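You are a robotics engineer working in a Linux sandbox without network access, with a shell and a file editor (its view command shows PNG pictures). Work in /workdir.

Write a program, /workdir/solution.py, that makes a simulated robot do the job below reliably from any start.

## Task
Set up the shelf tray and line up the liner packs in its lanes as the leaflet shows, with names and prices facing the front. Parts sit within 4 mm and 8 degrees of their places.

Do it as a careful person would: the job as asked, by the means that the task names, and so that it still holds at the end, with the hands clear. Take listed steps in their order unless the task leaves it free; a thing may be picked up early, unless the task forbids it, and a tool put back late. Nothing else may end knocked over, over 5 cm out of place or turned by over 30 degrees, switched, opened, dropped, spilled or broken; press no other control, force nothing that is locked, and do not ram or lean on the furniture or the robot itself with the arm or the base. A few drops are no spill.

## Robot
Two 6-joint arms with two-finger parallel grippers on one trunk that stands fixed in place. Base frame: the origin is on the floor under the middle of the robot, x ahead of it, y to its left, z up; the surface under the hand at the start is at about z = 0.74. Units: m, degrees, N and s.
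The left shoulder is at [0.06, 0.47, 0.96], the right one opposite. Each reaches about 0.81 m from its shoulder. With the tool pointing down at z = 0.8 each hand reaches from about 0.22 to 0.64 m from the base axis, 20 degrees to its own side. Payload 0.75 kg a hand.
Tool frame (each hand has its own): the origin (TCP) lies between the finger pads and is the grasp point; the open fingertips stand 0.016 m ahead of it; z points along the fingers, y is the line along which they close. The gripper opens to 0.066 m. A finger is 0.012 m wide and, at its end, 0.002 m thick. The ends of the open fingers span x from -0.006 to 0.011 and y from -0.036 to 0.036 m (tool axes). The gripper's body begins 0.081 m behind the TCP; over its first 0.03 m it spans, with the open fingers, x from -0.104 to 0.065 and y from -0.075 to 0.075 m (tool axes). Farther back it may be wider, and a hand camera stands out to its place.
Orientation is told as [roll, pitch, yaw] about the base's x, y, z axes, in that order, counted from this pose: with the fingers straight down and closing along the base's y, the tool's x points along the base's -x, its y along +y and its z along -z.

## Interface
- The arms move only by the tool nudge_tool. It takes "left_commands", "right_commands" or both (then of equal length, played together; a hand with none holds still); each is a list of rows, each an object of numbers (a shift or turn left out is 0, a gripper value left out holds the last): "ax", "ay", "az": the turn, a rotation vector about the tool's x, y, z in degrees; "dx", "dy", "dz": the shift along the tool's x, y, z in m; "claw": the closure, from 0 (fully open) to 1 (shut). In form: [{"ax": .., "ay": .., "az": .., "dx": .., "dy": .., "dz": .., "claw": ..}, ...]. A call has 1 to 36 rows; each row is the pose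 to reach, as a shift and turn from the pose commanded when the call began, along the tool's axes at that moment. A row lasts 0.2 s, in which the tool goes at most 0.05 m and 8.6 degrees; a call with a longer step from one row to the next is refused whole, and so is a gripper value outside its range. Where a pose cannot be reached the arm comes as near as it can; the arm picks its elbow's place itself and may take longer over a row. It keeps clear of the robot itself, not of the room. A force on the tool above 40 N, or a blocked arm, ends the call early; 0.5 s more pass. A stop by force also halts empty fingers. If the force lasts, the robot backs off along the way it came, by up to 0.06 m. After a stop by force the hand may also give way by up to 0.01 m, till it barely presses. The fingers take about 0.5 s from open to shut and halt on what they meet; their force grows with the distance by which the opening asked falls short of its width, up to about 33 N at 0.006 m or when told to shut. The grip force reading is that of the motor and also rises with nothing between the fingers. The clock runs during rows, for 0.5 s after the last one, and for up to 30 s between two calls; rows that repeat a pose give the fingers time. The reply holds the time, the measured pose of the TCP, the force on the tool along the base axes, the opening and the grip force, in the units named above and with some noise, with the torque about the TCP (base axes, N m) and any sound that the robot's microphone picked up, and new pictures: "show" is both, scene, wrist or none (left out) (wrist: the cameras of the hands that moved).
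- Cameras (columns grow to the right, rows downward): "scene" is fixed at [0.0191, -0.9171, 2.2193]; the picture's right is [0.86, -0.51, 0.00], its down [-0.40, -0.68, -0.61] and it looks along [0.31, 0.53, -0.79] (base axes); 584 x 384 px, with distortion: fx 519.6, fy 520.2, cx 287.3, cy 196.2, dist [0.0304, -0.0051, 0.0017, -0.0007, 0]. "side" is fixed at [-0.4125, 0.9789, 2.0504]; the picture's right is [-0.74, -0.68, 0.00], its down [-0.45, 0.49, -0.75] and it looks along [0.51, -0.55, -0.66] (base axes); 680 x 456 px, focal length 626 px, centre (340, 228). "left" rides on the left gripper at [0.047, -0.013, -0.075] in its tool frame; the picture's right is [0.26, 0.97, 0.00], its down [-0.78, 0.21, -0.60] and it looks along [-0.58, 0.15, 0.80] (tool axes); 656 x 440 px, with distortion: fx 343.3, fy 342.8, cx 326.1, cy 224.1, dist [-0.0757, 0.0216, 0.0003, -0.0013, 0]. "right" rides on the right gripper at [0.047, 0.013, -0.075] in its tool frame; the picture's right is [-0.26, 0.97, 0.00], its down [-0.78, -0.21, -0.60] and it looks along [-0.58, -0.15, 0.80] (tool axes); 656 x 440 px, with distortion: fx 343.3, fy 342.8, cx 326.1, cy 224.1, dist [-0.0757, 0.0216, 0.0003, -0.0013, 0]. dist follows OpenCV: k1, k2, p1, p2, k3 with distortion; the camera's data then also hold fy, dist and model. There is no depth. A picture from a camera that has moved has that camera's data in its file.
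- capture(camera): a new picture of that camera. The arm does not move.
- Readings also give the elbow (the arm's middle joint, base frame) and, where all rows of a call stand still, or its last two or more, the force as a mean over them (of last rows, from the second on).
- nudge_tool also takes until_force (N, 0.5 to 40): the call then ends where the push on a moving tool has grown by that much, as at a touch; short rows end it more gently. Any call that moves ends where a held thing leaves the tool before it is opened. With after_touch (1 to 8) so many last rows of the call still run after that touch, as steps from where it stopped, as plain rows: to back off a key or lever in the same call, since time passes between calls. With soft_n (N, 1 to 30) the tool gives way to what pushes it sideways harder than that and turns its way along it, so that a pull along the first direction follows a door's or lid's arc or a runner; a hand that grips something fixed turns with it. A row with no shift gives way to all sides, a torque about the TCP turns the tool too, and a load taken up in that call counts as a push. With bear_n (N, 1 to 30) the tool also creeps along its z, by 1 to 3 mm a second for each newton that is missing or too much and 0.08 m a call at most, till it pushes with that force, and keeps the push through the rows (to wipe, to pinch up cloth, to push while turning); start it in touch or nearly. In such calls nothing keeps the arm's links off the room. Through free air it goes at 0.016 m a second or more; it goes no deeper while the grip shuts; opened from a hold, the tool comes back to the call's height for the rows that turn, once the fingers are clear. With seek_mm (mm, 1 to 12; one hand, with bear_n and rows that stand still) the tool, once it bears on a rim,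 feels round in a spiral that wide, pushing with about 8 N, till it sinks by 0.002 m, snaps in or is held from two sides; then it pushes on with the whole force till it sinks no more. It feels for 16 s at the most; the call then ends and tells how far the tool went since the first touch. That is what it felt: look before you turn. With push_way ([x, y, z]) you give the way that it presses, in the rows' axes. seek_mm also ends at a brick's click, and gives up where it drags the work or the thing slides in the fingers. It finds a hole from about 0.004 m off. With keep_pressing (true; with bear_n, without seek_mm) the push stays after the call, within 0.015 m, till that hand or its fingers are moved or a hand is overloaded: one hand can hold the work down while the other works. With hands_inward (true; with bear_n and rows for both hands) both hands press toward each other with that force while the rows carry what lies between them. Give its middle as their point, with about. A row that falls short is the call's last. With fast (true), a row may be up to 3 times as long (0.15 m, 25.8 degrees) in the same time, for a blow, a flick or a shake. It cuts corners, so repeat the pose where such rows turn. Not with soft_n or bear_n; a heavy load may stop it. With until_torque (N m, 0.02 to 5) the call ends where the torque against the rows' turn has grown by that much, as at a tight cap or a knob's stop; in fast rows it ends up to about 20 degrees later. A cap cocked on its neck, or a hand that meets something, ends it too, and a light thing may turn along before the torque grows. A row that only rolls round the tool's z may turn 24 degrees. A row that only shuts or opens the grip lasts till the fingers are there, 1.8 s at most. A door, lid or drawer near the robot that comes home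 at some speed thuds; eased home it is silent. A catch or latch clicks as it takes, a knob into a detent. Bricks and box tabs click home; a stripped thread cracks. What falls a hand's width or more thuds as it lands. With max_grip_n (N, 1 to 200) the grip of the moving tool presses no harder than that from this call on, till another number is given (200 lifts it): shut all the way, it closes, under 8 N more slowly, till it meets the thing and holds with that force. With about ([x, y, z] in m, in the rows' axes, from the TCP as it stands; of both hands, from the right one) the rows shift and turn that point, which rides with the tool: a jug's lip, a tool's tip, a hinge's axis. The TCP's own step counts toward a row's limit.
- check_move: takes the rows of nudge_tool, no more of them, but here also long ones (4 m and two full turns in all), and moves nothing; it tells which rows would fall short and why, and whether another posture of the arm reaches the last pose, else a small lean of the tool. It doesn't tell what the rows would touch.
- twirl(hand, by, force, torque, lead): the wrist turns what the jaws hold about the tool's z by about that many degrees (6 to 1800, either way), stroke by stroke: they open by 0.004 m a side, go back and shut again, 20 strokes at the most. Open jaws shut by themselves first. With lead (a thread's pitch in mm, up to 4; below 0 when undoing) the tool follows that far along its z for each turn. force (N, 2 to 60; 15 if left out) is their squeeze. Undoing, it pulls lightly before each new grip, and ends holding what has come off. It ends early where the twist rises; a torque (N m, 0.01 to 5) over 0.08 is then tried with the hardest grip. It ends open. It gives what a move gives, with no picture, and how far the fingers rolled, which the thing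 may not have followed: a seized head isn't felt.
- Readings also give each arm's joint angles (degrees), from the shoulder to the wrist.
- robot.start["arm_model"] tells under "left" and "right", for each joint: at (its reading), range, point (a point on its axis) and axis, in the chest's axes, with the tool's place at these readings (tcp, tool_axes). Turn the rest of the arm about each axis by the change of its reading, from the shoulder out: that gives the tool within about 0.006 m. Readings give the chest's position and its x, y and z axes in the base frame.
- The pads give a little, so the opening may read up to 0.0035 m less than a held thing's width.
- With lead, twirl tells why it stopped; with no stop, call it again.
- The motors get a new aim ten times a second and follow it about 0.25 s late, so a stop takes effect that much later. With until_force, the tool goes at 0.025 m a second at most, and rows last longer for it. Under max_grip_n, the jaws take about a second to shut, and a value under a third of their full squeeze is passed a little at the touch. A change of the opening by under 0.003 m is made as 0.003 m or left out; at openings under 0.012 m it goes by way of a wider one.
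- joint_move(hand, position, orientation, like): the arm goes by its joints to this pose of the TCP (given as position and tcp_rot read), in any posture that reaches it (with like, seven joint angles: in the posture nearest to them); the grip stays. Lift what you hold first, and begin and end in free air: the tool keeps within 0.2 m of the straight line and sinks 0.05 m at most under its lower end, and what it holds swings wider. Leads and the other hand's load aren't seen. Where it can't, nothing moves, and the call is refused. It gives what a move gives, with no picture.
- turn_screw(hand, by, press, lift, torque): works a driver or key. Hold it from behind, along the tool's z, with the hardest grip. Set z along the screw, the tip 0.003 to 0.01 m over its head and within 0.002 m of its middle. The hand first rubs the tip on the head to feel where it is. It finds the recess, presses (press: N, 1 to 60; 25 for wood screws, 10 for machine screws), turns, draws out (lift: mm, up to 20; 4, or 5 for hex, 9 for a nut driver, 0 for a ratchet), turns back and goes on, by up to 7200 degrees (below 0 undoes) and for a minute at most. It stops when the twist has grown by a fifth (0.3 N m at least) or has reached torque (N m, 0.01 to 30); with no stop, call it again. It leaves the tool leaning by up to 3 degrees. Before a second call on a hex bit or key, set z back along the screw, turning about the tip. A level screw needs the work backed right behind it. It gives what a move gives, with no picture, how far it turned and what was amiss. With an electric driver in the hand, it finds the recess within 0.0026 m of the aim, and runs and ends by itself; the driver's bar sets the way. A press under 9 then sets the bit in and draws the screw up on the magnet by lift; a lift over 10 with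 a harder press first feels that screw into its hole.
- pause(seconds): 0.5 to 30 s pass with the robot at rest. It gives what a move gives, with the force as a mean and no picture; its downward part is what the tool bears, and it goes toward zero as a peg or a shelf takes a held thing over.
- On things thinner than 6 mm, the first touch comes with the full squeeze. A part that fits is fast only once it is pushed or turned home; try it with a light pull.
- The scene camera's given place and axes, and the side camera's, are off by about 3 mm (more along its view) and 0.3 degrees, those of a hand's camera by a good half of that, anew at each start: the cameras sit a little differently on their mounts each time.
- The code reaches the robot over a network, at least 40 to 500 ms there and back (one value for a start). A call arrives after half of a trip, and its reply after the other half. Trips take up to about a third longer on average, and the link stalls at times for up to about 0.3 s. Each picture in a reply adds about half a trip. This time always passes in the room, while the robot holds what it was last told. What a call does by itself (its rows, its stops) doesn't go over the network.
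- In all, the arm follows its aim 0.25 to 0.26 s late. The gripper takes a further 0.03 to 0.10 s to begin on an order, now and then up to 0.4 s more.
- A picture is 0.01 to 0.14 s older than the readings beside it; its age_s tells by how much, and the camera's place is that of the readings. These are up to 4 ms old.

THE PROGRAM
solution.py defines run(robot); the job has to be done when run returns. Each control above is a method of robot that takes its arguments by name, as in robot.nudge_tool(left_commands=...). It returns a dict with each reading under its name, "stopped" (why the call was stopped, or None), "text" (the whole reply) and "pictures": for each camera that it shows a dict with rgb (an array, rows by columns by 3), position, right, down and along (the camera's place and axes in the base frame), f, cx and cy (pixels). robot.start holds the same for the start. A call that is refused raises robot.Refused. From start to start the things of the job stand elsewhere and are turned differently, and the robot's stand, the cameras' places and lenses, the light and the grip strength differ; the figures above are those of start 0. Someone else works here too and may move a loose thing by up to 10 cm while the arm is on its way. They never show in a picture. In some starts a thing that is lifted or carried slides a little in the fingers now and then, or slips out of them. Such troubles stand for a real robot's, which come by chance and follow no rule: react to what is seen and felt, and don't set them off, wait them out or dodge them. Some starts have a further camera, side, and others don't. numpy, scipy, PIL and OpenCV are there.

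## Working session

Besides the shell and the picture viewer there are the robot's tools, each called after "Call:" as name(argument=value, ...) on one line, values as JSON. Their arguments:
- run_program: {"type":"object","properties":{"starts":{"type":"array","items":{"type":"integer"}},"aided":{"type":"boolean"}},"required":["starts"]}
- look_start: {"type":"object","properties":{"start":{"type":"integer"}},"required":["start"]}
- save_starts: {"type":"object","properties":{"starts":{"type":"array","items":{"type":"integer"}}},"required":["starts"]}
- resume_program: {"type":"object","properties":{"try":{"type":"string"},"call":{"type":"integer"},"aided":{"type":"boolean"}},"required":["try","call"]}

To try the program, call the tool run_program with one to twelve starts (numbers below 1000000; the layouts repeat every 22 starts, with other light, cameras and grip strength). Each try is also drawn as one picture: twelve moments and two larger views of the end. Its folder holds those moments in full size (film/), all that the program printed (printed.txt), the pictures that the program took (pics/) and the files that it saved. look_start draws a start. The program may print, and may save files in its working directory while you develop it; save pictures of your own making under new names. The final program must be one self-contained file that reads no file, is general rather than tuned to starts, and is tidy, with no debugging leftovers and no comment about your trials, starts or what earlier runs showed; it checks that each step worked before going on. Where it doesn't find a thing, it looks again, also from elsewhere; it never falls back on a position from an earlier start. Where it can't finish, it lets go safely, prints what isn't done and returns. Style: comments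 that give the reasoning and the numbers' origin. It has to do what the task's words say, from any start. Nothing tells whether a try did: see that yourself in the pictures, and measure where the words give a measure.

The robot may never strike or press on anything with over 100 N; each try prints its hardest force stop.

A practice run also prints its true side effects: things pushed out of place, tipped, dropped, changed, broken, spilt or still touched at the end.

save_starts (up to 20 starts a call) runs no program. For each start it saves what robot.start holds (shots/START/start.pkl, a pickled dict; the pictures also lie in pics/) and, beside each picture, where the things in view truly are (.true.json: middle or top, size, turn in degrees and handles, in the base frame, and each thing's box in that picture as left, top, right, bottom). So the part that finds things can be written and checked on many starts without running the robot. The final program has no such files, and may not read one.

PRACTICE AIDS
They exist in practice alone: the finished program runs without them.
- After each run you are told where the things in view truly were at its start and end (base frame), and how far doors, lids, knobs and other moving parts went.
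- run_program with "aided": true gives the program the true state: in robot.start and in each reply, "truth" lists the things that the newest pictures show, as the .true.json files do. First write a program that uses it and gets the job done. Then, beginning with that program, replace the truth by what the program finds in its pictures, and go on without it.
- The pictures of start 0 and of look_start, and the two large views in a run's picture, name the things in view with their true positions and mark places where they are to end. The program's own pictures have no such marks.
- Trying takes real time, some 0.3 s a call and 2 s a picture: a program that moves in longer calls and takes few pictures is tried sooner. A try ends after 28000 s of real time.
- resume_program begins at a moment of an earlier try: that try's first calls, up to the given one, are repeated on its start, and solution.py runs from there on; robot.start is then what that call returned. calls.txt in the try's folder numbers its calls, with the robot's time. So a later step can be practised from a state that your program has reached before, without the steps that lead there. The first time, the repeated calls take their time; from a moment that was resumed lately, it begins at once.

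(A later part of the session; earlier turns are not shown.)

```bash
cd /workdir && sed -n 1,480p src/g_job.py
```

```text
# ---------------------------------------------------------------- grips and places

PULL = 122 * MM         # brings the back slot within reach and leaves the tray's middle 45 mm inside the mat's edge
# The space over the mat and round it in which loose parts may stand, seen or not.
CROWD = Shape([(box((-270, 175), (-530, 530), (0, 66)), "film")], 1.0)
IN_STAND = spread((3, 2, 0.2), (2, 0.1, 1))
# A plate in the tray stands on its floor, in the slot or 6 mm beside it, or else has an end up on a rail.
ON_FLOOR, ON_RAIL = spread((2, 3, 0.5), (4, 0.2, 0.7)), spread((2, 2, 5), (4, 4, 0.7))
# How far the fingers reach down a part: 20 mm as a rule, so that it stays in them if it slides a little. They are
# wedges, 2 mm thick plus 0.44 of the depth, and have 8 mm between packs, 14 behind the fence and 12 behind a ticket.
DEPTHS = {"back plate": 24 * MM, "fence": 14 * MM, "plain ticket": 14 * MM, "rose ticket": 14 * MM}
SHALLOW = 9 * MM
# How far below its place a part is aimed; the soft arm presses with about 1 N for each mm.
PRESS = {"back plate": 7 * MM, "divider": 7 * MM, "plain pack": 1.5 * MM, "rose pack": 1.5 * MM}
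# How far the fingers open to let go: 4 mm at the crowded front, and 3 more for a pack, which springs back by that.
RELEASE = {"back plate": 11 * MM, "divider": 11 * MM, "plain pack": 6 * MM, "rose pack": 6 * MM}
STOP, ASIDE = 5, 8          # the costs of setting a part down on its way and of moving a neighbour, as for awkward grips
SPREAD = 34 * MM        # the fingers' opening for pushing a pack: on its flat front, and clear of the dividers
SNUG = 1.2 * MM         # not worth a push
BEYOND = 1.1 * MM       # a push is aimed past the place: the pack gives, and lags when the tray is pushed back
FIRM, GENTLE = 200, 15      # N: the full squeeze for plates; less for the soft packs


def grip(point, tilt, lean=0, flip=0):
    """The tool with its fingertips at a point, closing along y; tilt turns it about y, lean about x."""
    return pose(turn(Y, tilt) @ turn(X, lean) @ turn(Z, flip) @ DOWN, point) @ shift(*-TIP)


def grips(part, shallow=False):
    """Ways to take a part by its faces, with their costs.

    The hand tilts along the part, and holds a plate off centre, where the reach needs it. For a pack that is out
    of reach otherwise, the hand also leans across it. A fallen pack is taken near its middle, from any side and
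    across either of the two sizes that the hand spans, so that tilting the hand rolls it over.
    """
    if part.rest():
        found = [shift(z=part.height / 2) @ pose(R) @ grip((0, 0, 0), tilt, 0, flip) @ shift(z=-8 * MM)
                 for R, tilt, flip in itertools.product(RESTS[:2], range(0, 360, 5), (0, 180))]
        return np.array(found), np.zeros(len(found))
    depth = SHALLOW if shallow else DEPTHS.get(part.kind, 20 * MM)
    offsets = (-0.4, -0.3, -0.15, 0, 0.15, 0.3, 0.4) if part.length > 0.1 else (0,)
    leans = (0, -15, 15, -25, 25) if part.is_pack and not shallow else (0,)
    found = []
    for offset, tilt, lean, flip in itertools.product(offsets, range(-60, 61, 6), leans, (0, 180)):
        height = part.height - depth - part.thickness / 2 * np.sin(abs(lean) * DEG)
        found.append((grip((offset * part.length, 0, height), tilt, lean, flip), 8 * offset ** 2 + abs(lean) / 4))
    return [np.array(column) for column in zip(*found)]


def pushers(pack):
    """Ways to set both fingertips against a pack's front, halfway up; tilted, so that the wedges stay off it."""
    return np.array([flat(0, -pack.thickness / 2 - 4.5 * MM, pack.height / 2, 90) @ grip((0, 0, 0), -tilt, 0, flip)
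                     for flip, least in ((0, 24), (180, 12)) for tilt in range(least, 41, 4)])


def draggers(pack, yaws=range(-40, 41, 20)):
    """Ways to set both fingertips, side by side, on the domed face of a pack that is up. At yaw 0, from its front."""
    R = RESTS[pack.rest()]
    top = shift(z=pack.height / 2) @ pose(R.T) @ shift(z=np.abs(R[2]) @ pack.size / 2 + 3 * MM)
    return np.array([top @ flat(0, 0, 0, 90 + yaw) @ grip((0, 0, 0), -tilt, 0, flip)
                     for yaw, tilt, flip in itertools.product(yaws, range(0, 49, 8), (0, 180))])


class Place(Frame):
    """Where a part belongs in the tray, and the part that is meant for it."""

    def __init__(self, tray, kind, x, y, yaw=-90):
        super().__init__(flat(x * MM, y * MM, FLOOR * MM, yaw), tray)
        self.kind, self.part = kind, None
        # A pack is set down ahead of its place, where the fingers have room, but 4 mm short of the fence's rail.
        self.entry = shift(y=-min(12, x - PACK_X[-1] + 6) * MM * kind.endswith("pack"))
        # The fence goes in leaning forward, as its slot allows, which keeps the rear finger off the packs.
        if kind == "fence":
            self.entry = pose(turn(X, 6), 3 * MM * Z)

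    def poses(self, entry=np.eye(4)):
        """Unprinted plates go in either way round."""
        printed = self.kind.endswith(("pack", "ticket"))
        return [self.world() @ entry @ flat(0, 0, 0, yaw) for yaw in ((0,) if printed else (0, 180))]

    def offset(self, part):
        """Shift and turn from the place to a part, at the height of its middle."""
        up = shift(z=part.height / 2)
        return min((difference(T @ up, part.world() @ up) for T in self.poses()), key=lambda x: abs(x[5]))

    def filled(self, shift_mm=3.4, turn_deg=7):
        """Inside the 4 mm and 8 degrees asked for by what a picture may err."""
        if self.part is None:
            return False
        x = self.offset(self.part)
        # A plate has to be in at both ends: on a rail an end stands 12 mm high, and beside one 6 mm to the side.
        raised, swung = np.abs(x[4:]) * self.part.length / 2
        return (np.linalg.norm(x[:2]) < shift_mm * MM and np.linalg.norm(x[3:]) < turn_deg * DEG
                and x[2] + raised < 5 * MM and (self.part.is_pack or swung < 2 * MM))

    def nearly_filled(self):
        """Whether a pack stands so near that it is lined up rather than lifted anew."""
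        return self.kind.endswith("pack") and self.filled(25, 15)


def leaflet_steps(tray):
    """The places in the leaflet's order. Lanes fill from the back; the plain one is on the robot's left."""
    places = [Place(tray, "back plate", BACK_X, 0)]
    places += [Place(tray, "divider", (BACK_X + FENCE_X) / 2, y, 0) for y in (LANE, 0, -LANE)]
    lanes = (("plain", LANE / 2), ("rose", -LANE / 2))
    places += [Place(tray, name + " pack", x, y) for name, y in lanes for x in PACK_X]
    places += [Place(tray, "fence", FENCE_X, 0)]
    return places + [Place(tray, name + " ticket", TICKET_X, y) for name, y in lanes]


# Camera orientations to choose from: every direction from 42 degrees up, and every roll about it.
AIM = unit(np.array([0, -0.17, 1]))     # the clearest part of the picture, just above the fingertips
SIGHTS = np.array([turn(Z, azimuth) @ turn(Y, 90 + elevation) @ turn(Z, roll) @ turn(X, -9.6)
                   for azimuth in range(0, 360, 20) for elevation in (84, 70, 56, 42) for roll in range(0, 360, 30)])


# ---------------------------------------------------------------- the job

class Job:
    def __init__(self, robot):
        self.robot = robot
        self.arms = [Arm(robot, "left"), Arm(robot, "right")]
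        self.arms[0].other, self.arms[1].other = self.arms[::-1]
        self.tray = Frame(np.eye(4), None, tray_shape())
        self.mat = Frame(np.eye(4), self.tray, mat_shape())
        self.crowd = Frame(np.eye(4), self.mat, CROWD)
        self.parts, self.places = [], leaflet_steps(self.tray)
        self.home = None            # where the tray stood
        self.lost_at = None         # where a part was last known before it went missing
        self.searched = False       # whether it has been looked for since
        self.unseen = None          # a part that was let go and hasn't been measured since

    def things(self, but=None):
        """Everything that stands on the table."""
        held = [arm.held for arm in self.arms]
        return [self.tray, self.mat] + [p for p in self.parts if p is not but and p not in held]

    def scene(self, arm):
        """Everything that an arm's camera may have in view."""
        return [self.tray, self.mat] + self.parts + arm.other.limbs()[:7]

    # ------------------------------------------------------------ going about

    def path(self, arm, goal):
        """A clear way in joint space: straight if possible, else bowed up and back by shoulder and elbow."""
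        things, other = self.things() + [self.crowd], arm.other.limbs()

        def room(q):
            limbs = arm.limbs(q)
            return min(clearance(limbs, things, 12 * MM), clearance(limbs, other, 42 * MM) - 30 * MM)

        needed = min(room(arm.q), room(goal)) - 2 * MM
        for bow in ((0, 0), (-3, 0), (-6, 0), (-10, 0), (-15, 10), (-30, 25), (-45, 35), (-65, 45)):
            u = np.linspace(0, 1, int(max(np.abs(goal - arm.q).max() / 5, -bow[0] / 2)) + 3)[1:, None]
            u = (1 - np.cos(np.pi * u)) / 4 + u / 2         # eases in and out
            path = arm.q + (goal - arm.q) * u + np.sin(np.pi * u) * np.r_[0, bow, 0, 0, 0]
            path[:-1] = np.clip(path[:-1], LOW - 4, HIGH + 4)
            if all(room(q) >= needed for q in path[:-1]):
                return path
        return None

    def travel(self, arm, goal):
        """Takes an arm over the parts to these joint angles. Ends early if what it holds slips out."""
        arm.rise()
        for _ in range(4):
            if not arm.command_known:
                arm.jump(arm.q - play(arm.side, arm.q)[0])
            path = self.path(arm, goal)
            if path is None and not self.parked(arm.other):
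                self.park(arm.other)
                path = self.path(arm, goal)
            if path is None:
                break
            if arm.follow(path) or self.dropped(arm):
                return
        raise Stuck(f"the {arm.name} arm finds no way")

    def rest(self, arm):
        return solve(arm.side, pose(DOWN, (0.3, 0.5 * arm.side, 1.03)))

    def parked(self, arm):
        return np.abs(arm.q - self.rest(arm)).max() < 6

    def park(self, arm):
        if not self.parked(arm):
            self.travel(arm, self.rest(arm))

    def dropped(self, arm):
        """Notes it if the held part has left the fingers."""
        told = "left the tool" in (arm.stop or "")
        lost = arm.held is not None and (told or not arm.grips(arm.held.span(inv(arm.held.T))))
        if lost:
            self.forget(arm.held)
        return lost

    def forget(self, part):
        self.lost_at, self.searched = np.r_[part.world()[:2, 3], MAT_TOP + 35 * MM], False
        self.parts.remove(part)
        for place in self.places:
            if place.part is part:
                place.part = None
        for arm in self.arms:
            if arm.held is part:
                arm.held = None

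    # ------------------------------------------------------------ looking

    def viewpoint(self, arm, points, distance, dislike, avoid=(), keep_off=()):
        """Joint angles from which the camera sees most of the points; dislike rates the directions of sight."""
        rotations, farther = np.tile(SIGHTS, (3, 1, 1)), np.repeat((0, 0.3, 0.7), len(SIGHTS))
        sights = rotations @ AIM
        eyes = points.mean(0) - sights * distance * (1 + farther[:, None])
        tools = np.tile(np.eye(4), (len(eyes), 1, 1))
        tools[:, :3, :3], tools[:, :3, 3] = rotations, eyes
        tools = tools @ inv(arm.mount)
        cost = arm.strain(tools) + dislike(sights) + 1.4 * farther + np.abs(solve(arm.side, tools) - arm.q).max(1) / 300
        for eye in avoid:
            cost += 2 * np.exp(-((eyes - eye) ** 2).sum(1) / 0.07 ** 2)
        rotations, eyes, tools, cost = (a[cost < np.inf] for a in (rotations, eyes, tools, cost))
        other = arm.other.limbs()[:7] + list(keep_off)
        seen = arm.lens.shows(arm.lens.pixels((points - eyes[:, None]) @ rotations))
        for k, point in enumerate(points):
            seen[:, k] &= cast(self.parts + other, point, eyes - point)[0] > 1
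        for k in np.argsort(cost + 4 * (1 - seen.mean(1))):
            q = arm.joints(tools[k])
            limbs = arm.limbs(q)
            if (clearance(limbs, other + arm.other.limbs()[7:], 0.06) >= 0.06
                    and clearance(limbs, self.things() + [self.crowd], 0.03) >= 0.03):
                return q
        raise Stuck(f"the {arm.name} camera finds no viewpoint")

    def look(self, arm, *aim, **limits):
        if arm.claw:
            arm.open_to(OPEN)
        self.travel(arm, self.viewpoint(arm, *aim, **limits))
        return arm.view()

    def tray_points(self):
        """Places on the tray's rim and rails, whose outlines tell where it is."""
        return apply(self.tray.T, np.r_[box((-140, -70, 0, 70, 140), (-102, 102), (FLOOR,)),
                                        box((-140, -100, 120), (-50, 0, 50), (RAIL_TOP,))])

    def locate_tray(self):
        """A first estimate from whichever camera shows the tray. From here on it defines where things are."""
        def fixed_camera_finds_it():
            cameras = [camera for camera in ("scene", "side") if camera in self.robot.start["pictures"]]
            views = (View(self.robot.capture(camera=camera)["pictures"][camera]) for camera in cameras)
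            return any(find_tray(view, self.tray, self.things()) for view in views)

        for arm in self.arms:
            arm.jump(self.rest(arm))
        if fixed_camera_finds_it():
            return
        # An arm at rest may be in a fixed camera's way, so each is first moved inward. Only then do the hands look
        # along the table, as their cameras are still up to 6 degrees off.
        for y, arm in itertools.product((0.15, -0.05, -0.1, 0, 0.1), self.arms):
            arm.jump(solve(arm.side, pose(DOWN, (0.32, y * arm.side, 1.05))))
            found = fixed_camera_finds_it() if y > 0.1 else find_tray(arm.view(), self.tray, self.things(), tilt=4)
            arm.jump(self.rest(arm))
            if found:
                return
        raise Stuck("the tray isn't to be seen")

    def calibrate(self, arm):
        """The readings are off by up to 12 mm and 6 degrees; pictures of the tray from varied postures mend that."""
        self.park(arm.other)
        used, eyes = 0, []
        for batch in range(3):
            shots = []
            for k in range(6 if batch else 8):
                # Round the arm's side of the tray, steeply and flatly in turn.
                way = turn(Z, -arm.side * (0, 75, 30, 110)[k % 4]) @ turn(Y, (45, 80, 62)[k % 3]) @ X
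                self.travel(arm, self.viewpoint(arm, self.tray_points(), 0.25, lambda s: 8 * (1 - s @ way), avoid=eyes))
                shots.append((arm.picture(), arm.q))
                eyes.append(apply(arm.tool.T, arm.mount[:3, 3]))
            if used or arm.fit_mount([picture for picture, _ in shots]):
                used += sum(arm.learn(*shot, self.tray, self.scene(arm)) for shot in shots)
            if used >= 6:
                return
        raise Stuck(f"the {arm.name} camera doesn't make out the tray")

    def see_tray(self, view, arm):
        """Measures the tray. The farther off it is sought, the better the fit has to be, as its rails repeat."""
        expected, scene = self.tray.T, self.scene(arm)
        align_tray(view, self.tray, self.mat, scene[2:])
        for mm, degrees, least in ((1, 0.3, 0.62), (5, 1.5, 0.68), (40, 5, 0.76)):
            if Fit(view, [self.tray], scene, self.tray, spread((mm, mm, 0.4), (0.1, 0.1, degrees)), least).good:
                return True
        self.tray.T = expected
        return False

    def base_under(self, T):
        return self.tray if np.abs(apply(inv(self.tray.T), T[:3, 3])[:2] / (0.146, 0.102)).max() < 1 else self.mat

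    def measure(self, view, arm, part):
        """Moves a part to where a picture shows it. Returns whether it is there."""
        scene, in_tray = self.scene(arm), self.base_under(part.world()) is self.tray
        if part.is_pack and part is arm.held:       # its print tells where its top is, but hardly how it is tilted
            return not part.rest() and fit_print(view, part, scene, spread((2, 0.05, 2), 0.02)) > 0
        if part is arm.other.held:
            return self.measure_held(view, scene, part)
        part.level(support(scene, part.middle())[0])
        if part.is_pack and part.rest():
            return match_pack(view, part, scene, 10 * MM, 0.3)
        if part.is_pack:
            return fit_print(view, part, scene, ON_MAT) > 0
        if in_tray:
            return any(Fit(view, [part], scene, part, prior).good for prior in (ON_FLOOR, ON_RAIL))
        # Both faces of a ticket have the same outline, so the close look before the grip has to show the price.
        ticket = part.kind.endswith("ticket")
        return Fit(view, [part], scene, part, IN_STAND).good and (not ticket or shows_price(view, part))

    def measure_held(self, view, scene, plate):
        """A held plate can slide along the fingers and swing about the line between them."""
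        for k in range(4):
            start = plate.T
            x, y, z = apply(inv(pose(start[:3, :3], TIP - 4 * MM * Z)), start[:3, 3])
            lever = np.eye(6)
            lever[:3, 3:] = [[0, z, -y], [-z, 0, x], [y, -x, 0]]
            for slide, swing in ((2, 2), (6, 10)):
                plate.T = start
                fit = Fit(view, [plate], scene, plate, lever @ spread((slide, 1.2, slide), (1.2, swing, 0.5)) @ lever.T)
                # In an oblique view a long slide looks much like a shift across the fingers, which can't be.
                if fit.good and abs(fit.moved[1]) < 2.5 * MM:
                    break
            if not fit.good or np.linalg.norm(fit.moved[:3]) < 2 * MM:      # else the prior may have held it back
                break
        return k > 0 or fit.good

    def views_of(self, arm, part, keep_off=()):
        """Pictures of a part from up to three viewpoints that suit it; with the tray, if it is in or over that."""
        heights = (1,) if part.is_pack else (0.3, 1)
        marks = box((-0.5, -0.4, -0.2, 0, 0.2, 0.4, 0.5), (-0.4, 0.4), heights) * part.size / MM
        points, distance, eyes = apply(part.world(), marks), 0.18 + part.length / 3, []
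        in_tray = self.base_under(part.world()) is self.tray
        if in_tray:
            points, distance = np.r_[points, self.tray_points()], max(distance + 0.03, 0.26)

        def dislike(sights):
            # Packs from above. Until the fence is in the way, the tray's front shows truest from behind, where the
            # lit bevels of its rails don't pass for its floor.
            if part.is_pack:
                behind = in_tray and not self.places[-3].part
                return (25 if part.rest() else 4) * (1 + sights[:, 2]) + 2 * behind * np.maximum(sights[:, 0], 0)
            # Plates obliquely, so that both face and line show: tickets from their printed side, and dividers in
            # the tray from the arm's own, so that the two cameras see opposite faces.
            across = sights @ part.world()[:3, 1]
            if part.kind == "divider" and in_tray:
                across = -arm.side * sights[:, 1]
            elif not part.kind.endswith("ticket"):
                across = np.abs(across)
            return 16 * (across - 0.45) ** 2 + 4 * (sights[:, 2] + 0.75) ** 2

        for _ in range(3):
            view = self.look(arm, points, distance, dislike, avoid=eyes, keep_off=keep_off)
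            eyes.append(view.eye())
            yield view

    def sight(self, arm, part, views=(), place=None):
        """Measures a part in these views or in new ones. Returns whether it is in any of them.

        A part in the tray is measured against the tray in the same picture, so that the arm's errors drop out.
        As one picture can err, it counts as off a given place only if all views say so.
        """
        expected, found = part.T, None
        for view in itertools.chain(views, self.views_of(arm, part)):
            sure = part.parent is not self.tray or self.see_tray(view, arm)
            if (sure or found is None) and self.measure(view, arm, part):
                found = part.T
                if sure and (place is None or place.filled()):
                    break
            part.T = expected
        part.T = expected if found is None else found
        return found is not None

    def check(self, arm, part, views=(), place=None):
        """Measures a part anew, and forgets it if it isn't to be seen. Returns whether it is."""
        found = self.sight(arm, part, views, place)
        if not found and not part.is_pack:      # a camera that overexposes loses the white ticket against the mat
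            self.park(arm)
            with contextlib.suppress(Stuck):    # the other hand may not get near enough
                found = self.sight(arm.other, part, place=place)
            self.park(arm.other)
        self.unseen = None
        if not found:
            self.forget(part)
        return found

    def missing(self):
        return [kind for kind in KINDS if sum(p.kind == kind for p in self.parts) < sum(p.kind == kind for p in self.places)]

    def survey(self):
        """Looks over the mat and the table round it until all parts are known; first where one went missing."""
        beside = [(x, y * side) for x, y in ((10, 250), (60, 320), (-70, 300), (60, 200)) for side in (1, -1)]
        around = [(x, y) for x in (-200, -50, 100) for y in (-440, -300, -150, 0, 150, 300, 440)]
        spots = [apply(self.mat.world(), np.array([x, y, 35]) * MM) for x, y in beside + around]
        if self.lost_at is not None:
            spots = [self.lost_at] * 2 + sorted(spots, key=lambda s: np.linalg.norm(s - self.lost_at))
        # Things on the table match a pack's face by up to 0.4 and a pack's bare end by as little, so the first
        # round for packs takes only what is sure. The second one for plates is left to the farther hand's camera.
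        for packs, least, far in ((True, 0.45, False), (True, 0.33, False), (False, None, False), (False, None, True)):
            eyes = []
            for k in range(len(spots)):
                wanted = [kind for kind in self.missing() if kind.endswith("pack") == packs]
                if not wanted:
                    break
                alike = [p.middle() for p in self.parts if p.is_pack == packs]
                if k == len(beside) and alike and self.lost_at is None:     # the rest will be near their like
                    spots[k:] = sorted(spots[k:], key=lambda s: np.linalg.norm(s - np.mean(alike, 0)))
                spot = spots[k]
                arm = self.arms[bool(spot[1] < 0) != far]
                if far:
                    self.park(arm.other)
                # Packs show best from above; plates obliquely, from the arm's side and from the robot's in turn.
                way = -Z if packs else turn(Z, -arm.side * (55, 80, 15)[k // 2 % 3]) @ turn(Y, 56) @ X
                try:
                    view = self.look(arm, spot + box((-110, 0, 110), (-70, 0, 70), (0,)), 0.25 if packs else 0.3,
                                     lambda sights: 25 * (1 - sights @ way), avoid=eyes)
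                except Stuck:       # the spots overlap, so one may be left out
                    continue
                eyes.append(view.eye())
                found = (self.new_packs(arm, view, spot, wanted, least) if packs
                         else find_plates(view, self.scene(arm), wanted))
                for part in found:
                    part.put(part.T, self.tray if self.base_under(part.T) is self.tray else None)
                    self.parts.append(part)
        self.searched = True

    def new_packs(self, arm, view, spot, wanted, least):
        """The packs in a view that aren't known yet. One that went missing may have fallen over."""
        found = [pack for pack in find_packs(view, self.things()[:2])
                 if all(np.linalg.norm((p.middle() - pack.middle())[:2]) > 0.04 for p in self.parts if p.is_pack)]
        if self.lost_at is None:
            return found
        rests = range(2 if found else 5)        # only top and front have the print, and both ends look alike
        hints = (Part(kind, shift(*spot)) for kind in wanted)
        hints = found or [pack for pack in hints if match_pack(view, pack, self.things(), 0.12, 0.27, rests)][:1]
        packs = []
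        for pack in hints:      # only a look from right above tells which face is up
            try:
                view = self.look(arm, pack.middle() + box((-45, 45), (-45, 45), (25,)), 0.17, lambda s: 25 * (1 + s[:, 2]))
            except Stuck:       # too far off to be worked with, like the packs that the leaflet pictures
                continue
            scene = self.things() + packs
            if match_pack(view, pack, scene, 0.02, least, rests) or found and fit_print(view, pack, scene, ON_MAT, 0.9):
                packs.append(pack)
        return packs

    # ------------------------------------------------------------ planning

    def blockers(self, hand, part, T, room=-2 * MM):
        """What is in the way of a hand round a part at T. The fingertips need this room, or may brush a neighbour."""
        found = [thing for thing in self.things(but=part) if clearance(hand[:2], [thing], 2 * MM) <= room
                 or clearance(hand[2:4], [thing], 4 * MM) < 4 * MM or clearance(hand[4:], [thing], 6 * MM) < 6 * MM]
        return found + [part] * int(clearance(hand[4:], [Frame(T, None, part.shape)], 6 * MM) < 6 * MM)

    def hand_at(self, arm, part, T, G):
        """The hand round a part at T, with the least opening that will do; one that leans opens wide."""
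        return arm.hand(T @ G, OPEN if abs((T @ G)[2, 1]) > 0.2 else part.span(G) + 3 * MM)

    def effort(self, arm, tools):
        """The cost of working at these tool poses, with the lift from there. An upright hand is best."""
        tilt = np.arccos(np.clip(-tools[..., 2, 2], -1, 1)) / DEG
        grazing = np.maximum(-tools[..., 2, 0], 0)      # with its side of the hand down, the camera sees little
        cost = arm.strain(tools) + arm.strain(shift(z=LIFT) @ tools) + (tilt / 50) ** 2 + 1.5 * grazing
        return np.where(tilt < 66, cost, np.inf)

    def easiest(self, G, start, goal):
        """The arms and grips that reach a thing at both poses, the easiest first."""
        cost = np.array([self.effort(arm, start @ G) + self.effort(arm, goal @ G) for arm in self.arms])
        order = zip(*np.unravel_index(np.argsort(cost, None), cost.shape))
        return [(self.arms[i], G[k]) for i, k in order if cost[i, k] < np.inf]

    def free(self, part, poses, room, keep_off=()):
        """Those of the poses in which a pack would have that much room to other packs, or a plate to plates."""
        others = [p for p in self.parts if p is not part and p.is_pack == part.is_pack] + list(keep_off)
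        return [T for T in poses if clearance([Frame(T, None, part.shape)], others) > room]
```

```bash
cd /workdir && sed -n 480,971p src/g_job.py
```

```text
    def spots(self, pack, rests=(0,), keep_off=()):
        """Free places for a pack on the left of the mat, where no stands are."""
        grid = itertools.product(range(-120, 61, 45), range(165, 391, 45), range(0, 360, 90), rests)
        poses = [pack.resting(self.mat.world() @ flat(x * MM, y * MM, 0, yaw), rest) for x, y, yaw, rest in grid]
        return self.free(pack, poses, 14 * MM, keep_off)

    def route(self, part, place, movable):
        """Plans a part's way to its place, with the stops where it may be set down to be taken anew."""
        if part.rest():     # a fallen pack is first stood up on the mat, if need be by way of an end
            return self.plan(part, self.spots(part), self.spots(part, {4, 5, part.rest()}), movable)
        if part.is_pack:
            lanes = [self.tray.T @ flat(-70 * MM, y * MM, FLOOR * MM, -90) for y in (LANE / 2, -LANE / 2)]
            stops = self.free(part, lanes, 5 * MM) + self.spots(part)
        else:
            slots = [T for p in self.places if p is not place and KINDS[p.kind][0] == KINDS[part.kind][0] for T in p.poses()]
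            stops = self.free(part, slots, 1 * MM)
        return self.plan(part, place.poses(place.entry), stops, movable)

    def plan(self, part, goals, stops, movable):
        """The first leg of the cheapest way to a goal, over at most two stops: (cost, arm, grip, destination).

        Movable packs may be in the hand's way at the start, at the cost of setting them aside.
        """
        G, cost = grips(part)
        poses = [part.world()] + goals + stops
        effort = np.array([[self.effort(arm, T @ G) + cost / 2 for arm in self.arms] for T in poses])
        checked = set()
        while True:
            # The cost of going on from each pose with no further leg, with one and with two.
            onward = [np.r_[np.inf, np.zeros(len(goals)), np.full(len(stops), np.inf)]]
            for _ in range(2):
                by_grip = (effort + onward[-1][:, None, None]).min(0)
                onward.append(np.minimum(onward[-1], np.r_[np.inf, (effort[1:] + by_grip).min((1, 2)) + STOP]))
            legs, a = [], 0
            while not 0 < a <= len(goals):
                total = effort[a] + effort + onward.pop()[:, None, None]
                b, i, k = np.unravel_index(total.argmin(), total.shape)
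                if total[b, i, k] == np.inf:
                    return np.inf, None, None, None
                legs.append((total[b, i, k], a, b, i, k))
                a = b
            # Room for the hand takes long to check, so that is only done along the best way, till one holds.
            new = {(p, k) for _, a, b, _, k in legs for p in (a, b)} - checked
            if not new:
                total, _, b, i, k = legs[0]
                return total, self.arms[i], G[k], poses[b]
            checked |= new
            for p, k in new:
                hand = self.hand_at(self.arms[0], part, poses[p], G[k])
                found = self.blockers(hand, part, poses[p])
                effort[p, :, k] += sum(ASIDE if p == 0 and thing in movable else np.inf for thing in found)
                packs = [thing for thing in self.parts if thing.is_pack and thing is not part and thing not in found]
                effort[p, :, k] += 0.5 * (2.5 - clearance(hand[:2], packs, 2.5 * MM) / MM)      # a brush shifts a pack

    def next_leg(self, place):
        """The next move toward filling a place: (part, arm, grip, destination). A pack in the way goes first.

        Where a pack had to be dragged free instead, there is none yet.
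        """
        loose = [p for p in self.parts if p not in [other.part for other in self.places]]
        choice = [place.part] if place.part else [p for p in loose if p.kind == place.kind]
        if not choice:
            self.searched = False
            raise Stuck(f"no {place.kind} is to be seen")
        movable = [p for p in loose if p.is_pack]
        while True:
            part, (cost, arm, G, goal) = min(((p, self.route(p, place, movable)) for p in choice), key=lambda o: o[1][0])
            if cost == np.inf:
                if any(self.drag_free(p, loose) for p in choice if p.is_pack):
                    return None
                for doubted in loose:       # it, or a pack that seems in the way, may have been seen wrongly
                    if doubted.is_pack or doubted in choice:
                        self.forget(doubted)
                raise Stuck(f"the {place.kind} is out of reach")
            hand = self.hand_at(arm, part, part.world(), G)
            found = self.blockers(hand, part, part.world())
            if not found:
                place.part = part
                return part, arm, G, goal
            for pack in found:
                cost, arm, G, goal = self.plan(pack, self.spots(pack, {pack.rest()}, hand), [], [])
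                if cost < np.inf:
                    return pack, arm, G, goal
            movable = [p for p in movable if p not in found]

    # ------------------------------------------------------------ moving the tray

    def drag_tray(self, goal, handles, squeeze):
        """Slides the tray to a pose with the hand at one of these tool poses (tray frame), watched by the other."""
        start = self.tray.T
        arm, handle = next(((arm, G) for arm, G in self.easiest(handles, start, goal)
                            if clearance(arm.hand(start @ G, 0.03)[2:], self.things(), 4 * MM) >= 4 * MM), (None, None))
        if arm is None:
            raise Stuck("the tray is out of reach")
        G = handle
        self.park(arm.other)
        arm.open_to(24 * MM if squeeze else OPEN)
        self.travel(arm, arm.joints(shift(z=LIFT) @ start @ G))
        swept = arm.limbs(arm.joints(start @ G)) + arm.limbs(arm.joints(goal @ G))
        self.check_tray(arm.other, swept)
        beside = self.tray.T @ shift(0 if squeeze else -8 * MM) @ G
        arm.settle(shift(z=0.02) @ beside, TIP[None], 1 * MM)
        if arm.settle(beside, TIP[None], 1.5 * MM, pace=8 * MM):
            if squeeze:
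                arm.shut(FIRM)
            # The pushing hand can't take back an overshoot, so it covers ever less of what is left, with a look between.
            # The last leg is still 13 mm: over a few millimetres the tray sticks until the soft arm lets it jump.
            for short in (0, 0) if squeeze else (0.06, 0.028, 0.013, 0, 0, 0):
                left = difference(self.tray.T, goal)
                if np.linalg.norm(left[:2]) > 4 * MM if squeeze else left[0] > short + 2.5 * MM:
                    if not self.drag(arm, goal @ shift(-short), G):
                        break
                    self.check_tray(arm.other, swept, again=True)
                    G = inv(self.tray.T) @ arm.tool.T
                    G[2, 3] = handle[2, 3]
            # Take the strain out of the arm before letting go.
            arm.drag = np.zeros(6)
            arm.send([arm.q - play(arm.side, arm.q)[0]] * 2)
        if squeeze:
            arm.open_to(24 * MM)
        else:
            arm.line(shift(-5 * MM) @ arm.tool.T)
        arm.lift(LIFT)
        self.check_tray(arm.other, swept, again=True)

    def drag(self, arm, goal, G):
        """Leads the tray with the tool at G in it. Its friction holds the soft joints back, which is made up for."""
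        start, way = self.tray.T, difference(self.tray.T, goal)
        legs = int(np.linalg.norm(way[:3]) / 0.025) + 1
        for share in np.arange(1, legs + 1) / legs:
            aim = start @ step(way * share) @ G
            if not arm.line(aim, pace=8 * MM, learn=False):
                break
            aim[2, 3] += np.clip(arm.tool.T[2, 3] - aim[2, 3], -3 * MM, 3 * MM)      # else the fingers bear on the mat
            arm.drag += np.clip(0.7 * (arm.q - arm.joints(aim)), -1.5, 1.5)
        T = arm.tool.T @ inv(G)
        self.tray.T = flat(*T[:2, 3], MAT_TOP, yaw_of(T))
        return not arm.stop

    def check_tray(self, arm, keep_off=(), again=False):
        """Measures the tray from up to three viewpoints; again, first from where the camera is."""
        eyes = []
        for k in range(-again, 3):
            view = arm.view() if k < 0 else self.look(arm, self.tray_points(), 0.27, lambda s: 3 * (1 + s[:, 2]),
                                                      avoid=eyes, keep_off=keep_off)
            if self.see_tray(view, arm):
                return
            eyes.append(view.eye())
        raise Stuck("the tray isn't to be seen")

    def pull_tray(self):
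        """No hand reaches the back slot where the tray stands, so it is drawn nearer by the middle divider's rails."""
        goal = self.home @ shift(-PULL)
        handles = np.array([grip((-0.1, 0, 9 * MM), tilt, 0, flip) for tilt in (-16, -22, -28) for flip in (0, 180)])
        for _ in range(3):
            if np.abs(difference(goal, self.tray.T) / (0.008, 0.012, 1, 1, 1, 5 * DEG)).max() < 1:
                return
            self.drag_tray(goal, handles, squeeze=True)
        raise Stuck("the tray doesn't come nearer")

    def push_tray(self):
        """Both open fingertips against the front rails push the tray back to where it stood, without turning it."""
        handles = np.array([grip((-0.149, 0, 8 * MM), tilt, 0, flip) for tilt in (-4, -8, -12, -16) for flip in (0, 180)])
        for near in (4, 4, 4, 10, 25):      # mm; the parts' places go with the tray, so near is good enough
            if difference(self.home, self.tray.T)[0] > -near * MM:
                return
            self.drag_tray(self.home, handles, squeeze=False)
        raise Stuck("the tray doesn't go back")

    # ------------------------------------------------------------ moving a part

    def grasp(self, arm, part, G):
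        """Closes the fingers on a part. Returns whether it is between them; if not, the hand is up again."""
        self.park(arm.other)
        if arm.claw:
            arm.open_to(OPEN)
        # Someone may have moved it meanwhile. From over the grip, the camera sees a pack well but a plate edge on.
        upright_pack = part.is_pack and not part.rest()
        if upright_pack:
            self.travel(arm, arm.joints(shift(z=LIFT) @ part.world() @ G))
        if not (upright_pack and self.measure(arm.view(), arm, part) or self.check(arm, part)):
            return False
        T, span = part.world() @ G, part.span(G)
        self.travel(arm, arm.joints(shift(z=LIFT) @ T))
        gaps = np.linspace(OPEN, span + 3 * MM, 4) if part.is_pack else (24 * MM, 14 * MM, 8 * MM)
        gap = next((gap for gap in gaps if not self.blockers(arm.hand(T, gap), part, part.world(), 1.5 * MM)), gaps[-1])
        arm.open_to(gap)
        top = apply(part.world(), part.shape.corners)[:, 2].max()
        over = shift(z=top + 10 * MM - apply(T, TIP)[2]) @ T
        there = arm.settle(over, TIP[None], np.clip((gap - span) / 4, 1 * MM, 2 * MM))
        if there and upright_pack and T[2, 0] > -0.35:       # unless the camera's view is grazing
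            there = self.measure(arm.view(), arm, part) and np.linalg.norm(difference(T, part.world() @ G)[:3]) < 5 * MM
        there = there and arm.settle(T, TIP[None], 1.5 * MM, pace=8 * MM)
        held = inv(arm.tool.T) @ part.world()
        if there:
            arm.shut(GENTLE if part.is_pack else FIRM)
        if not (there and arm.grips(span)):
            arm.open_to(gap)
            arm.rise()
            if part.rest() or there and part.is_pack:       # it is gone, or lies otherwise than it seemed
                self.forget(part)
            return False
        # The fingers turn the part's faces square to them and centre it, but tip a pack by only a fifth of their lean.
        face = np.abs(G[:3, 1]).argmax()
        normal = unit(G[face, :3] * (0.8, 1, 0.8))
        held = shift(*TIP) @ pose(turn(np.cross(held[:3, face], normal), 1 / DEG)) @ shift(*-TIP) @ held
        held[1, 3] += (TIP - apply(held, part.height / 2 * Z)) @ normal / normal[1]
        arm.origin = part.world()
        part.T, part.parent, part.shape, arm.held = held, arm.tool, SHAPES[part.kind, False], part
        return True

    def put(self, arm, part, goal):
        """Sets the held part down at a pose in the tray or on the mat, and lets go."""
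        base, watcher = self.base_under(goal), arm.other
        goal = Frame(inv(base.world()) @ goal, base)

        def tool(height, aside=(0, 0)):
            return shift(z=height) @ goal.world() @ shift(*aside) @ inv(part.T)

        def watched(views):
            """The other hand's camera measures the tray, and a held plate against it."""
            return any(self.see_tray(view, watcher) and self.measure(view, watcher, part) for view in views)

        # Pressing carries the soft arm outward. That helps a plate over its slot's near edge but jams it on the far one.
        inward = 1.2 * MM * unit(apply(inv(goal.world()), arm.shoulder)[:2]) * (not part.is_pack)
        low, aside = arm.limbs(arm.joints(tool(0)))[:7], inward
        for attempt in range(6):
            if not (attempt and arm.command_known):     # after a stop by force, the approach begins anew
                self.travel(arm, arm.joints(tool(LIFT)))
            if arm.held is None or self.dropped(arm):
                return
            if part.is_pack:
                view = arm.view()
                if base is self.tray and not self.see_tray(view, arm) and attempt:
                    self.check_tray(watcher, low)
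                self.measure(view, arm, part)
                arm.settle(tool(0.07), part.ends(), 1.5 * MM)
            else:
                arm.line(tool(0.035))
                watched(self.views_of(watcher, part, low))
            unpressed = part.T
            if arm.command_known:
                arm.settle(tool(0.017, aside), part.ends(), 0.7 * MM, pace=8 * MM)
            if arm.command_known:
                arm.line(tool(-PRESS.get(part.kind, 4 * MM), aside), pace=4 * MM, learn=False)
            if self.dropped(arm):
                return
            if not part.is_pack:
                watched([watcher.view()])
            # On a rail a plate would stand 12 mm high, and beside one 6 mm to the side.
            miss = arm.miss(tool(0), part.ends())
            across = miss @ goal.world()[:3, 1] * (not part.is_pack)
            # A pack that stops a little high time and again has slid down in the fingers.
            high = 16 * MM if part.is_pack and attempt > 1 else 7 * MM
            if np.abs(miss[:, 2]).max() < high and np.abs(across).max() < 3 * MM:
                return self.release(arm, part, goal.world())
            if not part.is_pack:        # the next aim is away from the end that stayed high and from the side it slid to
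                away = np.clip([(miss[1, 2] - miss[0, 2]) / 12, across.mean() / 3], -0.7 * MM, 0.7 * MM)
                aside = np.clip(aside - away, -2 * MM, 2 * MM)
            arm.line(tool(LIFT if part.is_pack else 0.03))
            part.T = unpressed      # pressing also bends the wrist, which looks like a turn in the fingers
        raise Stuck(f"the {part.kind} doesn't go down")

    def release(self, arm, part, T):
        """Lets go of a part that should now stand at T, and looks where it does."""
        arm.open_to(arm.gap + RELEASE.get(part.kind, 4 * MM))
        arm.held, self.unseen = None, part
        part.put(T, self.tray if self.base_under(T) is self.tray else None)
        arm.line(shift(z=0.024) @ arm.tool.T, pace=5 * MM, learn=False)
        arm.lift(LIFT - 0.024)
        arm.rise()
        if part.is_pack:
            self.check(arm, part)
            return
        place = next((p for p in self.places if p.part is part), None)
        self.check(arm.other, part, [arm.other.view()], place)
        # A divider has rails only at its ends. One end up on a rail and toward the camera can look as if it were in.
        if part.kind == "divider" and place and place.filled():
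            self.park(arm.other)
            self.check(arm, part, place=place)

    def push(self, place, arm, G):
        """Pushes a pack back into its place with both fingertips, which also square it."""
        part, back = place.part, shift(*-7 * MM * place.world()[:3, 1])
        touch = part.world() @ G
        self.park(arm.other)
        # A push can't be taken back. The first one stops well short and tells exactly where the fingers meet the pack.
        for short in (3 * MM, 0, 0):
            if place.offset(part)[1] > -short - SNUG:
                continue
            aim = place.world() @ shift(place.offset(part)[0], BEYOND - short)
            arm.open_to(SPREAD)
            self.travel(arm, arm.joints(shift(z=LIFT) @ back @ touch))
            arm.line(shift(z=0.04) @ back @ touch)
            if arm.settle(back @ touch, TIP[None], 1.5 * MM, pace=8 * MM):
                arm.line(touch, pace=4 * MM)
                arm.line(aim @ inv(part.world()) @ touch, pace=3 * MM)
                touch = arm.tool.T
                part.put(aim, self.tray)
                arm.line(back @ touch)
            arm.lift(LIFT)
            if not self.check(arm, part):
                return

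    def slide(self, part, goal, arm, G):
        """Shifts a pack in the tray by some millimetres, held by its top only: a deeper finger has no room."""
        way, goal = inv(part.world()) @ goal, Frame(inv(self.tray.T) @ goal, self.tray)
        if self.grasp(arm, part, G):
            # The way to go was measured against the tray; where it starts, the hand's own camera tells best.
            aim = goal.world().copy()
            if np.linalg.norm(difference(aim, arm.origin @ way)[:2]) < 5 * MM:
                aim[:2, 3] = (arm.origin @ way)[:2, 3]
            arm.settle(shift(z=1 * MM) @ aim @ inv(part.T), part.ends(), 0.7 * MM, pace=4 * MM)
            self.release(arm, part, part.world())

    def coax(self, part, goal, arm, G):
        """Drags a hemmed-in pack by pressing on its top with about 8 N. It follows the fingers only roughly."""
        self.park(arm.other)
        arm.open_to(SPREAD)
        self.travel(arm, arm.joints(shift(z=0.03) @ part.world() @ G))
        if arm.settle(shift(z=8 * MM) @ part.world() @ G, TIP[None], 1.5 * MM, pace=8 * MM):
            over = arm.tool.T
            # Pressing carries the soft arm outward, and the pack with it, by 2.5 mm.
            way = difference(over, shift(-2.5 * MM) @ goal @ inv(part.world()) @ over)
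            # One path down, across and up, since a new one would start from the reading and so ease the pressure.
            shares = (0, 0, 0, 0, 0.25, 0.5, 0.75, 1, 1, 1, 1, 1)
            depths = (5, 12, 16, 16, 16, 16, 16, 16, 16, 13, 10, 0)
            path = [shift(z=-depth * MM) @ over @ step(way * share) for share, depth in zip(shares, depths)]
            arm.follow(np.array([arm.joints(T) for T in path]), learn=False)
            part.put(part.world() @ step(difference(part.world(), goal) / 2), part.parent)
        arm.rise()
        self.check(arm, part)

    def way_to(self, part, goal, tools, gap, room, approach=np.eye(4)):
        """The easiest arm and tool pose for moving a part to a goal in which the hand has room, if there is one."""
        T = part.world()
        return next(((arm, G) for arm, G in self.easiest(tools, T, goal)
                     if not self.blockers(arm.hand(approach @ T @ G, gap), part, T, room)), None)

    def drag_free(self, part, loose):
        """Drags a pack that can't be gripped apart from one that it touches, or else nearer. Returns whether it could."""
        def room(pack, T):      # raised, so that the floor under it doesn't count
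            raised = Frame(shift(z=10 * MM) @ T, None, pack.shape)
            return clearance([raised], [self.tray] + self.things(but=pack)[2:], 15 * MM)

        def distance(T):        # from the middle of the places where packs are set aside
            return np.linalg.norm(apply(inv(self.mat.world()) @ T, part.height / 2 * Z)[:2] - (-30 * MM, 280 * MM))

        packs = [part] + [p for p in loose if p.is_pack and p is not part and clearance([p], [part]) < 8 * MM]
        # 20 mm make room for a finger. Of equally good ways, the one toward the robot is taken, for the reach.
        ways = [turn(Z, angle) @ X * 20 * MM for angle in sorted(range(-180, 180, 30), key=abs)[::-1]]
        moves = [(pack, shift(*way) @ pack.world()) for way in ways for pack in packs
                 if support(self.things(), pack.middle() + 1.5 * way) == support(self.things(), pack.middle())]
        apart = [(pack, T) for pack, T in moves if room(pack, T) > room(pack, pack.world()) + 4 * MM]
        nearer = [(pack, T) for pack, T in moves
                  if pack is part and room(pack, T) > 8 * MM and distance(T) < distance(part.world()) - 8 * MM]
        for pack, goal in sorted(apart, key=lambda m: -room(*m)) + sorted(nearer, key=lambda m: distance(m[1])):
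            if dragger := self.way_to(pack, goal, draggers(pack, range(0, 360, 10)), SPREAD, 0, shift(z=-3 * MM)):
                self.coax(pack, goal, *dragger)
                return True
        return False

    def line_up(self, place):
        """Brings a pack the last millimetres: sideways in the fingers where they have room, then back by pushing."""
        for enough in (1.8, 2.2, 2.6, 3):       # mm aside; less is asked each time, as every touch is also a risk
            if place.filled(enough + 0.4) or not place.nearly_filled():
                return
            part = place.part
            aside, behind = place.offset(part)[:2]
            run_up = shift(*-7 * MM * part.world()[:3, 1])
            pusher = self.way_to(part, place.world(), pushers(part), SPREAD, 1.5 * MM, run_up)
            goal = place.world() @ place.entry if pusher else place.world()
            if pusher and abs(aside) < enough * MM and behind < -SNUG:
                self.push(place, *pusher)
            elif holder := self.way_to(part, goal, grips(part, shallow=True)[0], part.thickness + 3 * MM, -1.5 * MM):
                self.slide(part, goal, *holder)
            elif dragger := self.way_to(part, goal, draggers(part), SPREAD, 0, shift(z=-3 * MM)):
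                self.coax(part, goal, *dragger)
            for arm in self.arms:       # another try had better be in another pose
                arm.whim += 0.2

    def carry(self, part, arm, G, goal):
        """Picks a part up and sets it down at a pose."""
        goal = inv(self.tray.T) @ goal
        if self.grasp(arm, part, G):
            arm.line(shift(z=0.02) @ arm.tool.T, pace=6 * MM, learn=False)      # slowly out of the stand
            if not self.dropped(arm):
                arm.lift(LIFT - 0.02)
            if not self.dropped(arm):
                self.put(arm, part, self.tray.T @ goal)
        else:
            for arm in self.arms:       # the next grip had better be another one
                arm.whim += 0.7

    def free_hands(self):
        """After a step that failed: sets down what is held, if need be right below, and lifts the hands."""
        for arm in self.arms:
            if arm.held and not self.dropped(arm):
                try:
                    self.put(arm, arm.held, arm.origin)
                except (Stuck, self.robot.Refused):
                    if arm.held:
                        arm.line(shift(z=MAT_TOP - arm.held.world()[2, 3]) @ arm.tool.T, pace=5 * MM, learn=False)
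                        arm.open_to(min(arm.gap + 10 * MM, OPEN))
                        self.forget(arm.held)
            arm.rise()

    def insist(self, action, *arguments):
        """Does a step; if it gets stuck, frees the hands and tries it twice more, in other poses."""
        for whim in (0, 1.5, 4):
            for arm in self.arms:
                arm.whim = whim
            try:
                return action(*arguments)
            except (Stuck, self.robot.Refused) as error:
                trouble = error
                self.free_hands()
        raise trouble

    def fill(self, place):
        """Brings a part to its place and sees that it sits there."""
        if place.part and place.part is self.unseen:        # the step got stuck after the release, before its look
            self.inspect([place])
        for _ in range(10):
            if place.filled():
                return
            if not self.searched:
                self.survey()
            if not place.nearly_filled() and (leg := self.next_leg(place)):
                self.carry(*leg)
            if place.nearly_filled():
                self.line_up(place)
                if place.filled(6):     # a near miss doesn't hold up the rest; the next look over comes back to it
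                    return
        if not place.filled():
            raise Stuck(f"the {place.kind} doesn't come to sit in its place")

    def complete(self, places):
        """Fills places in their order, then looks them over, since a hand may have brushed what was in before."""
        for _ in range(4):
            for place in places:
                self.insist(self.fill, place)
            self.insist(self.inspect, places[4:])       # packs hide and hem in the back plate and the dividers
            if all(place.filled() for place in places):
                return

    def inspect(self, places):
        """Measures the parts in these places anew."""
        arm = self.arms[bool(self.tray.T[1, 3] < 0)]
        self.park(arm.other)
        self.check_tray(arm)
        for place in places:
            if place.part:
                self.check(arm, place.part, place=place)

    def prepare(self):
        self.locate_tray()
        self.home = self.tray.T
        self.mat.put(self.tray.T @ shift(2 * MM))
        for arm in self.arms:
            self.insist(self.calibrate, arm)
        self.insist(self.survey)

    def assemble(self):
        self.prepare()
        self.insist(self.pull_tray)
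        self.complete(self.places[:-3])
        # Going back shifts a pack by up to 1 mm and takes the rear ones out of reach, so a loose fit is mended first.
        loose = [place for place in self.places if place.nearly_filled() and not place.filled(2.7)]
        for place in loose:
            self.insist(self.line_up, place)
        if loose:
            self.complete(self.places[:-3])
        self.insist(self.push_tray)     # by its front rails, while these are still empty
        self.complete(self.places)


def run(robot):
    job = Job(robot)
    try:
        job.assemble()
    except Exception as trouble:        # whatever the reason, the hands still have to let go safely
        print(f"Not finished: {trouble}.")
    try:
        job.free_hands()
        for arm in job.arms:
            job.park(arm)
    except (Stuck, robot.Refused) as trouble:
        print(f"The hands aren't back at rest: {trouble}.")
    open_places = [place.kind for place in job.places if not place.filled()]
    print(f"Not in place: {', '.join(open_places)}." if open_places else "All parts are in their places.")
```

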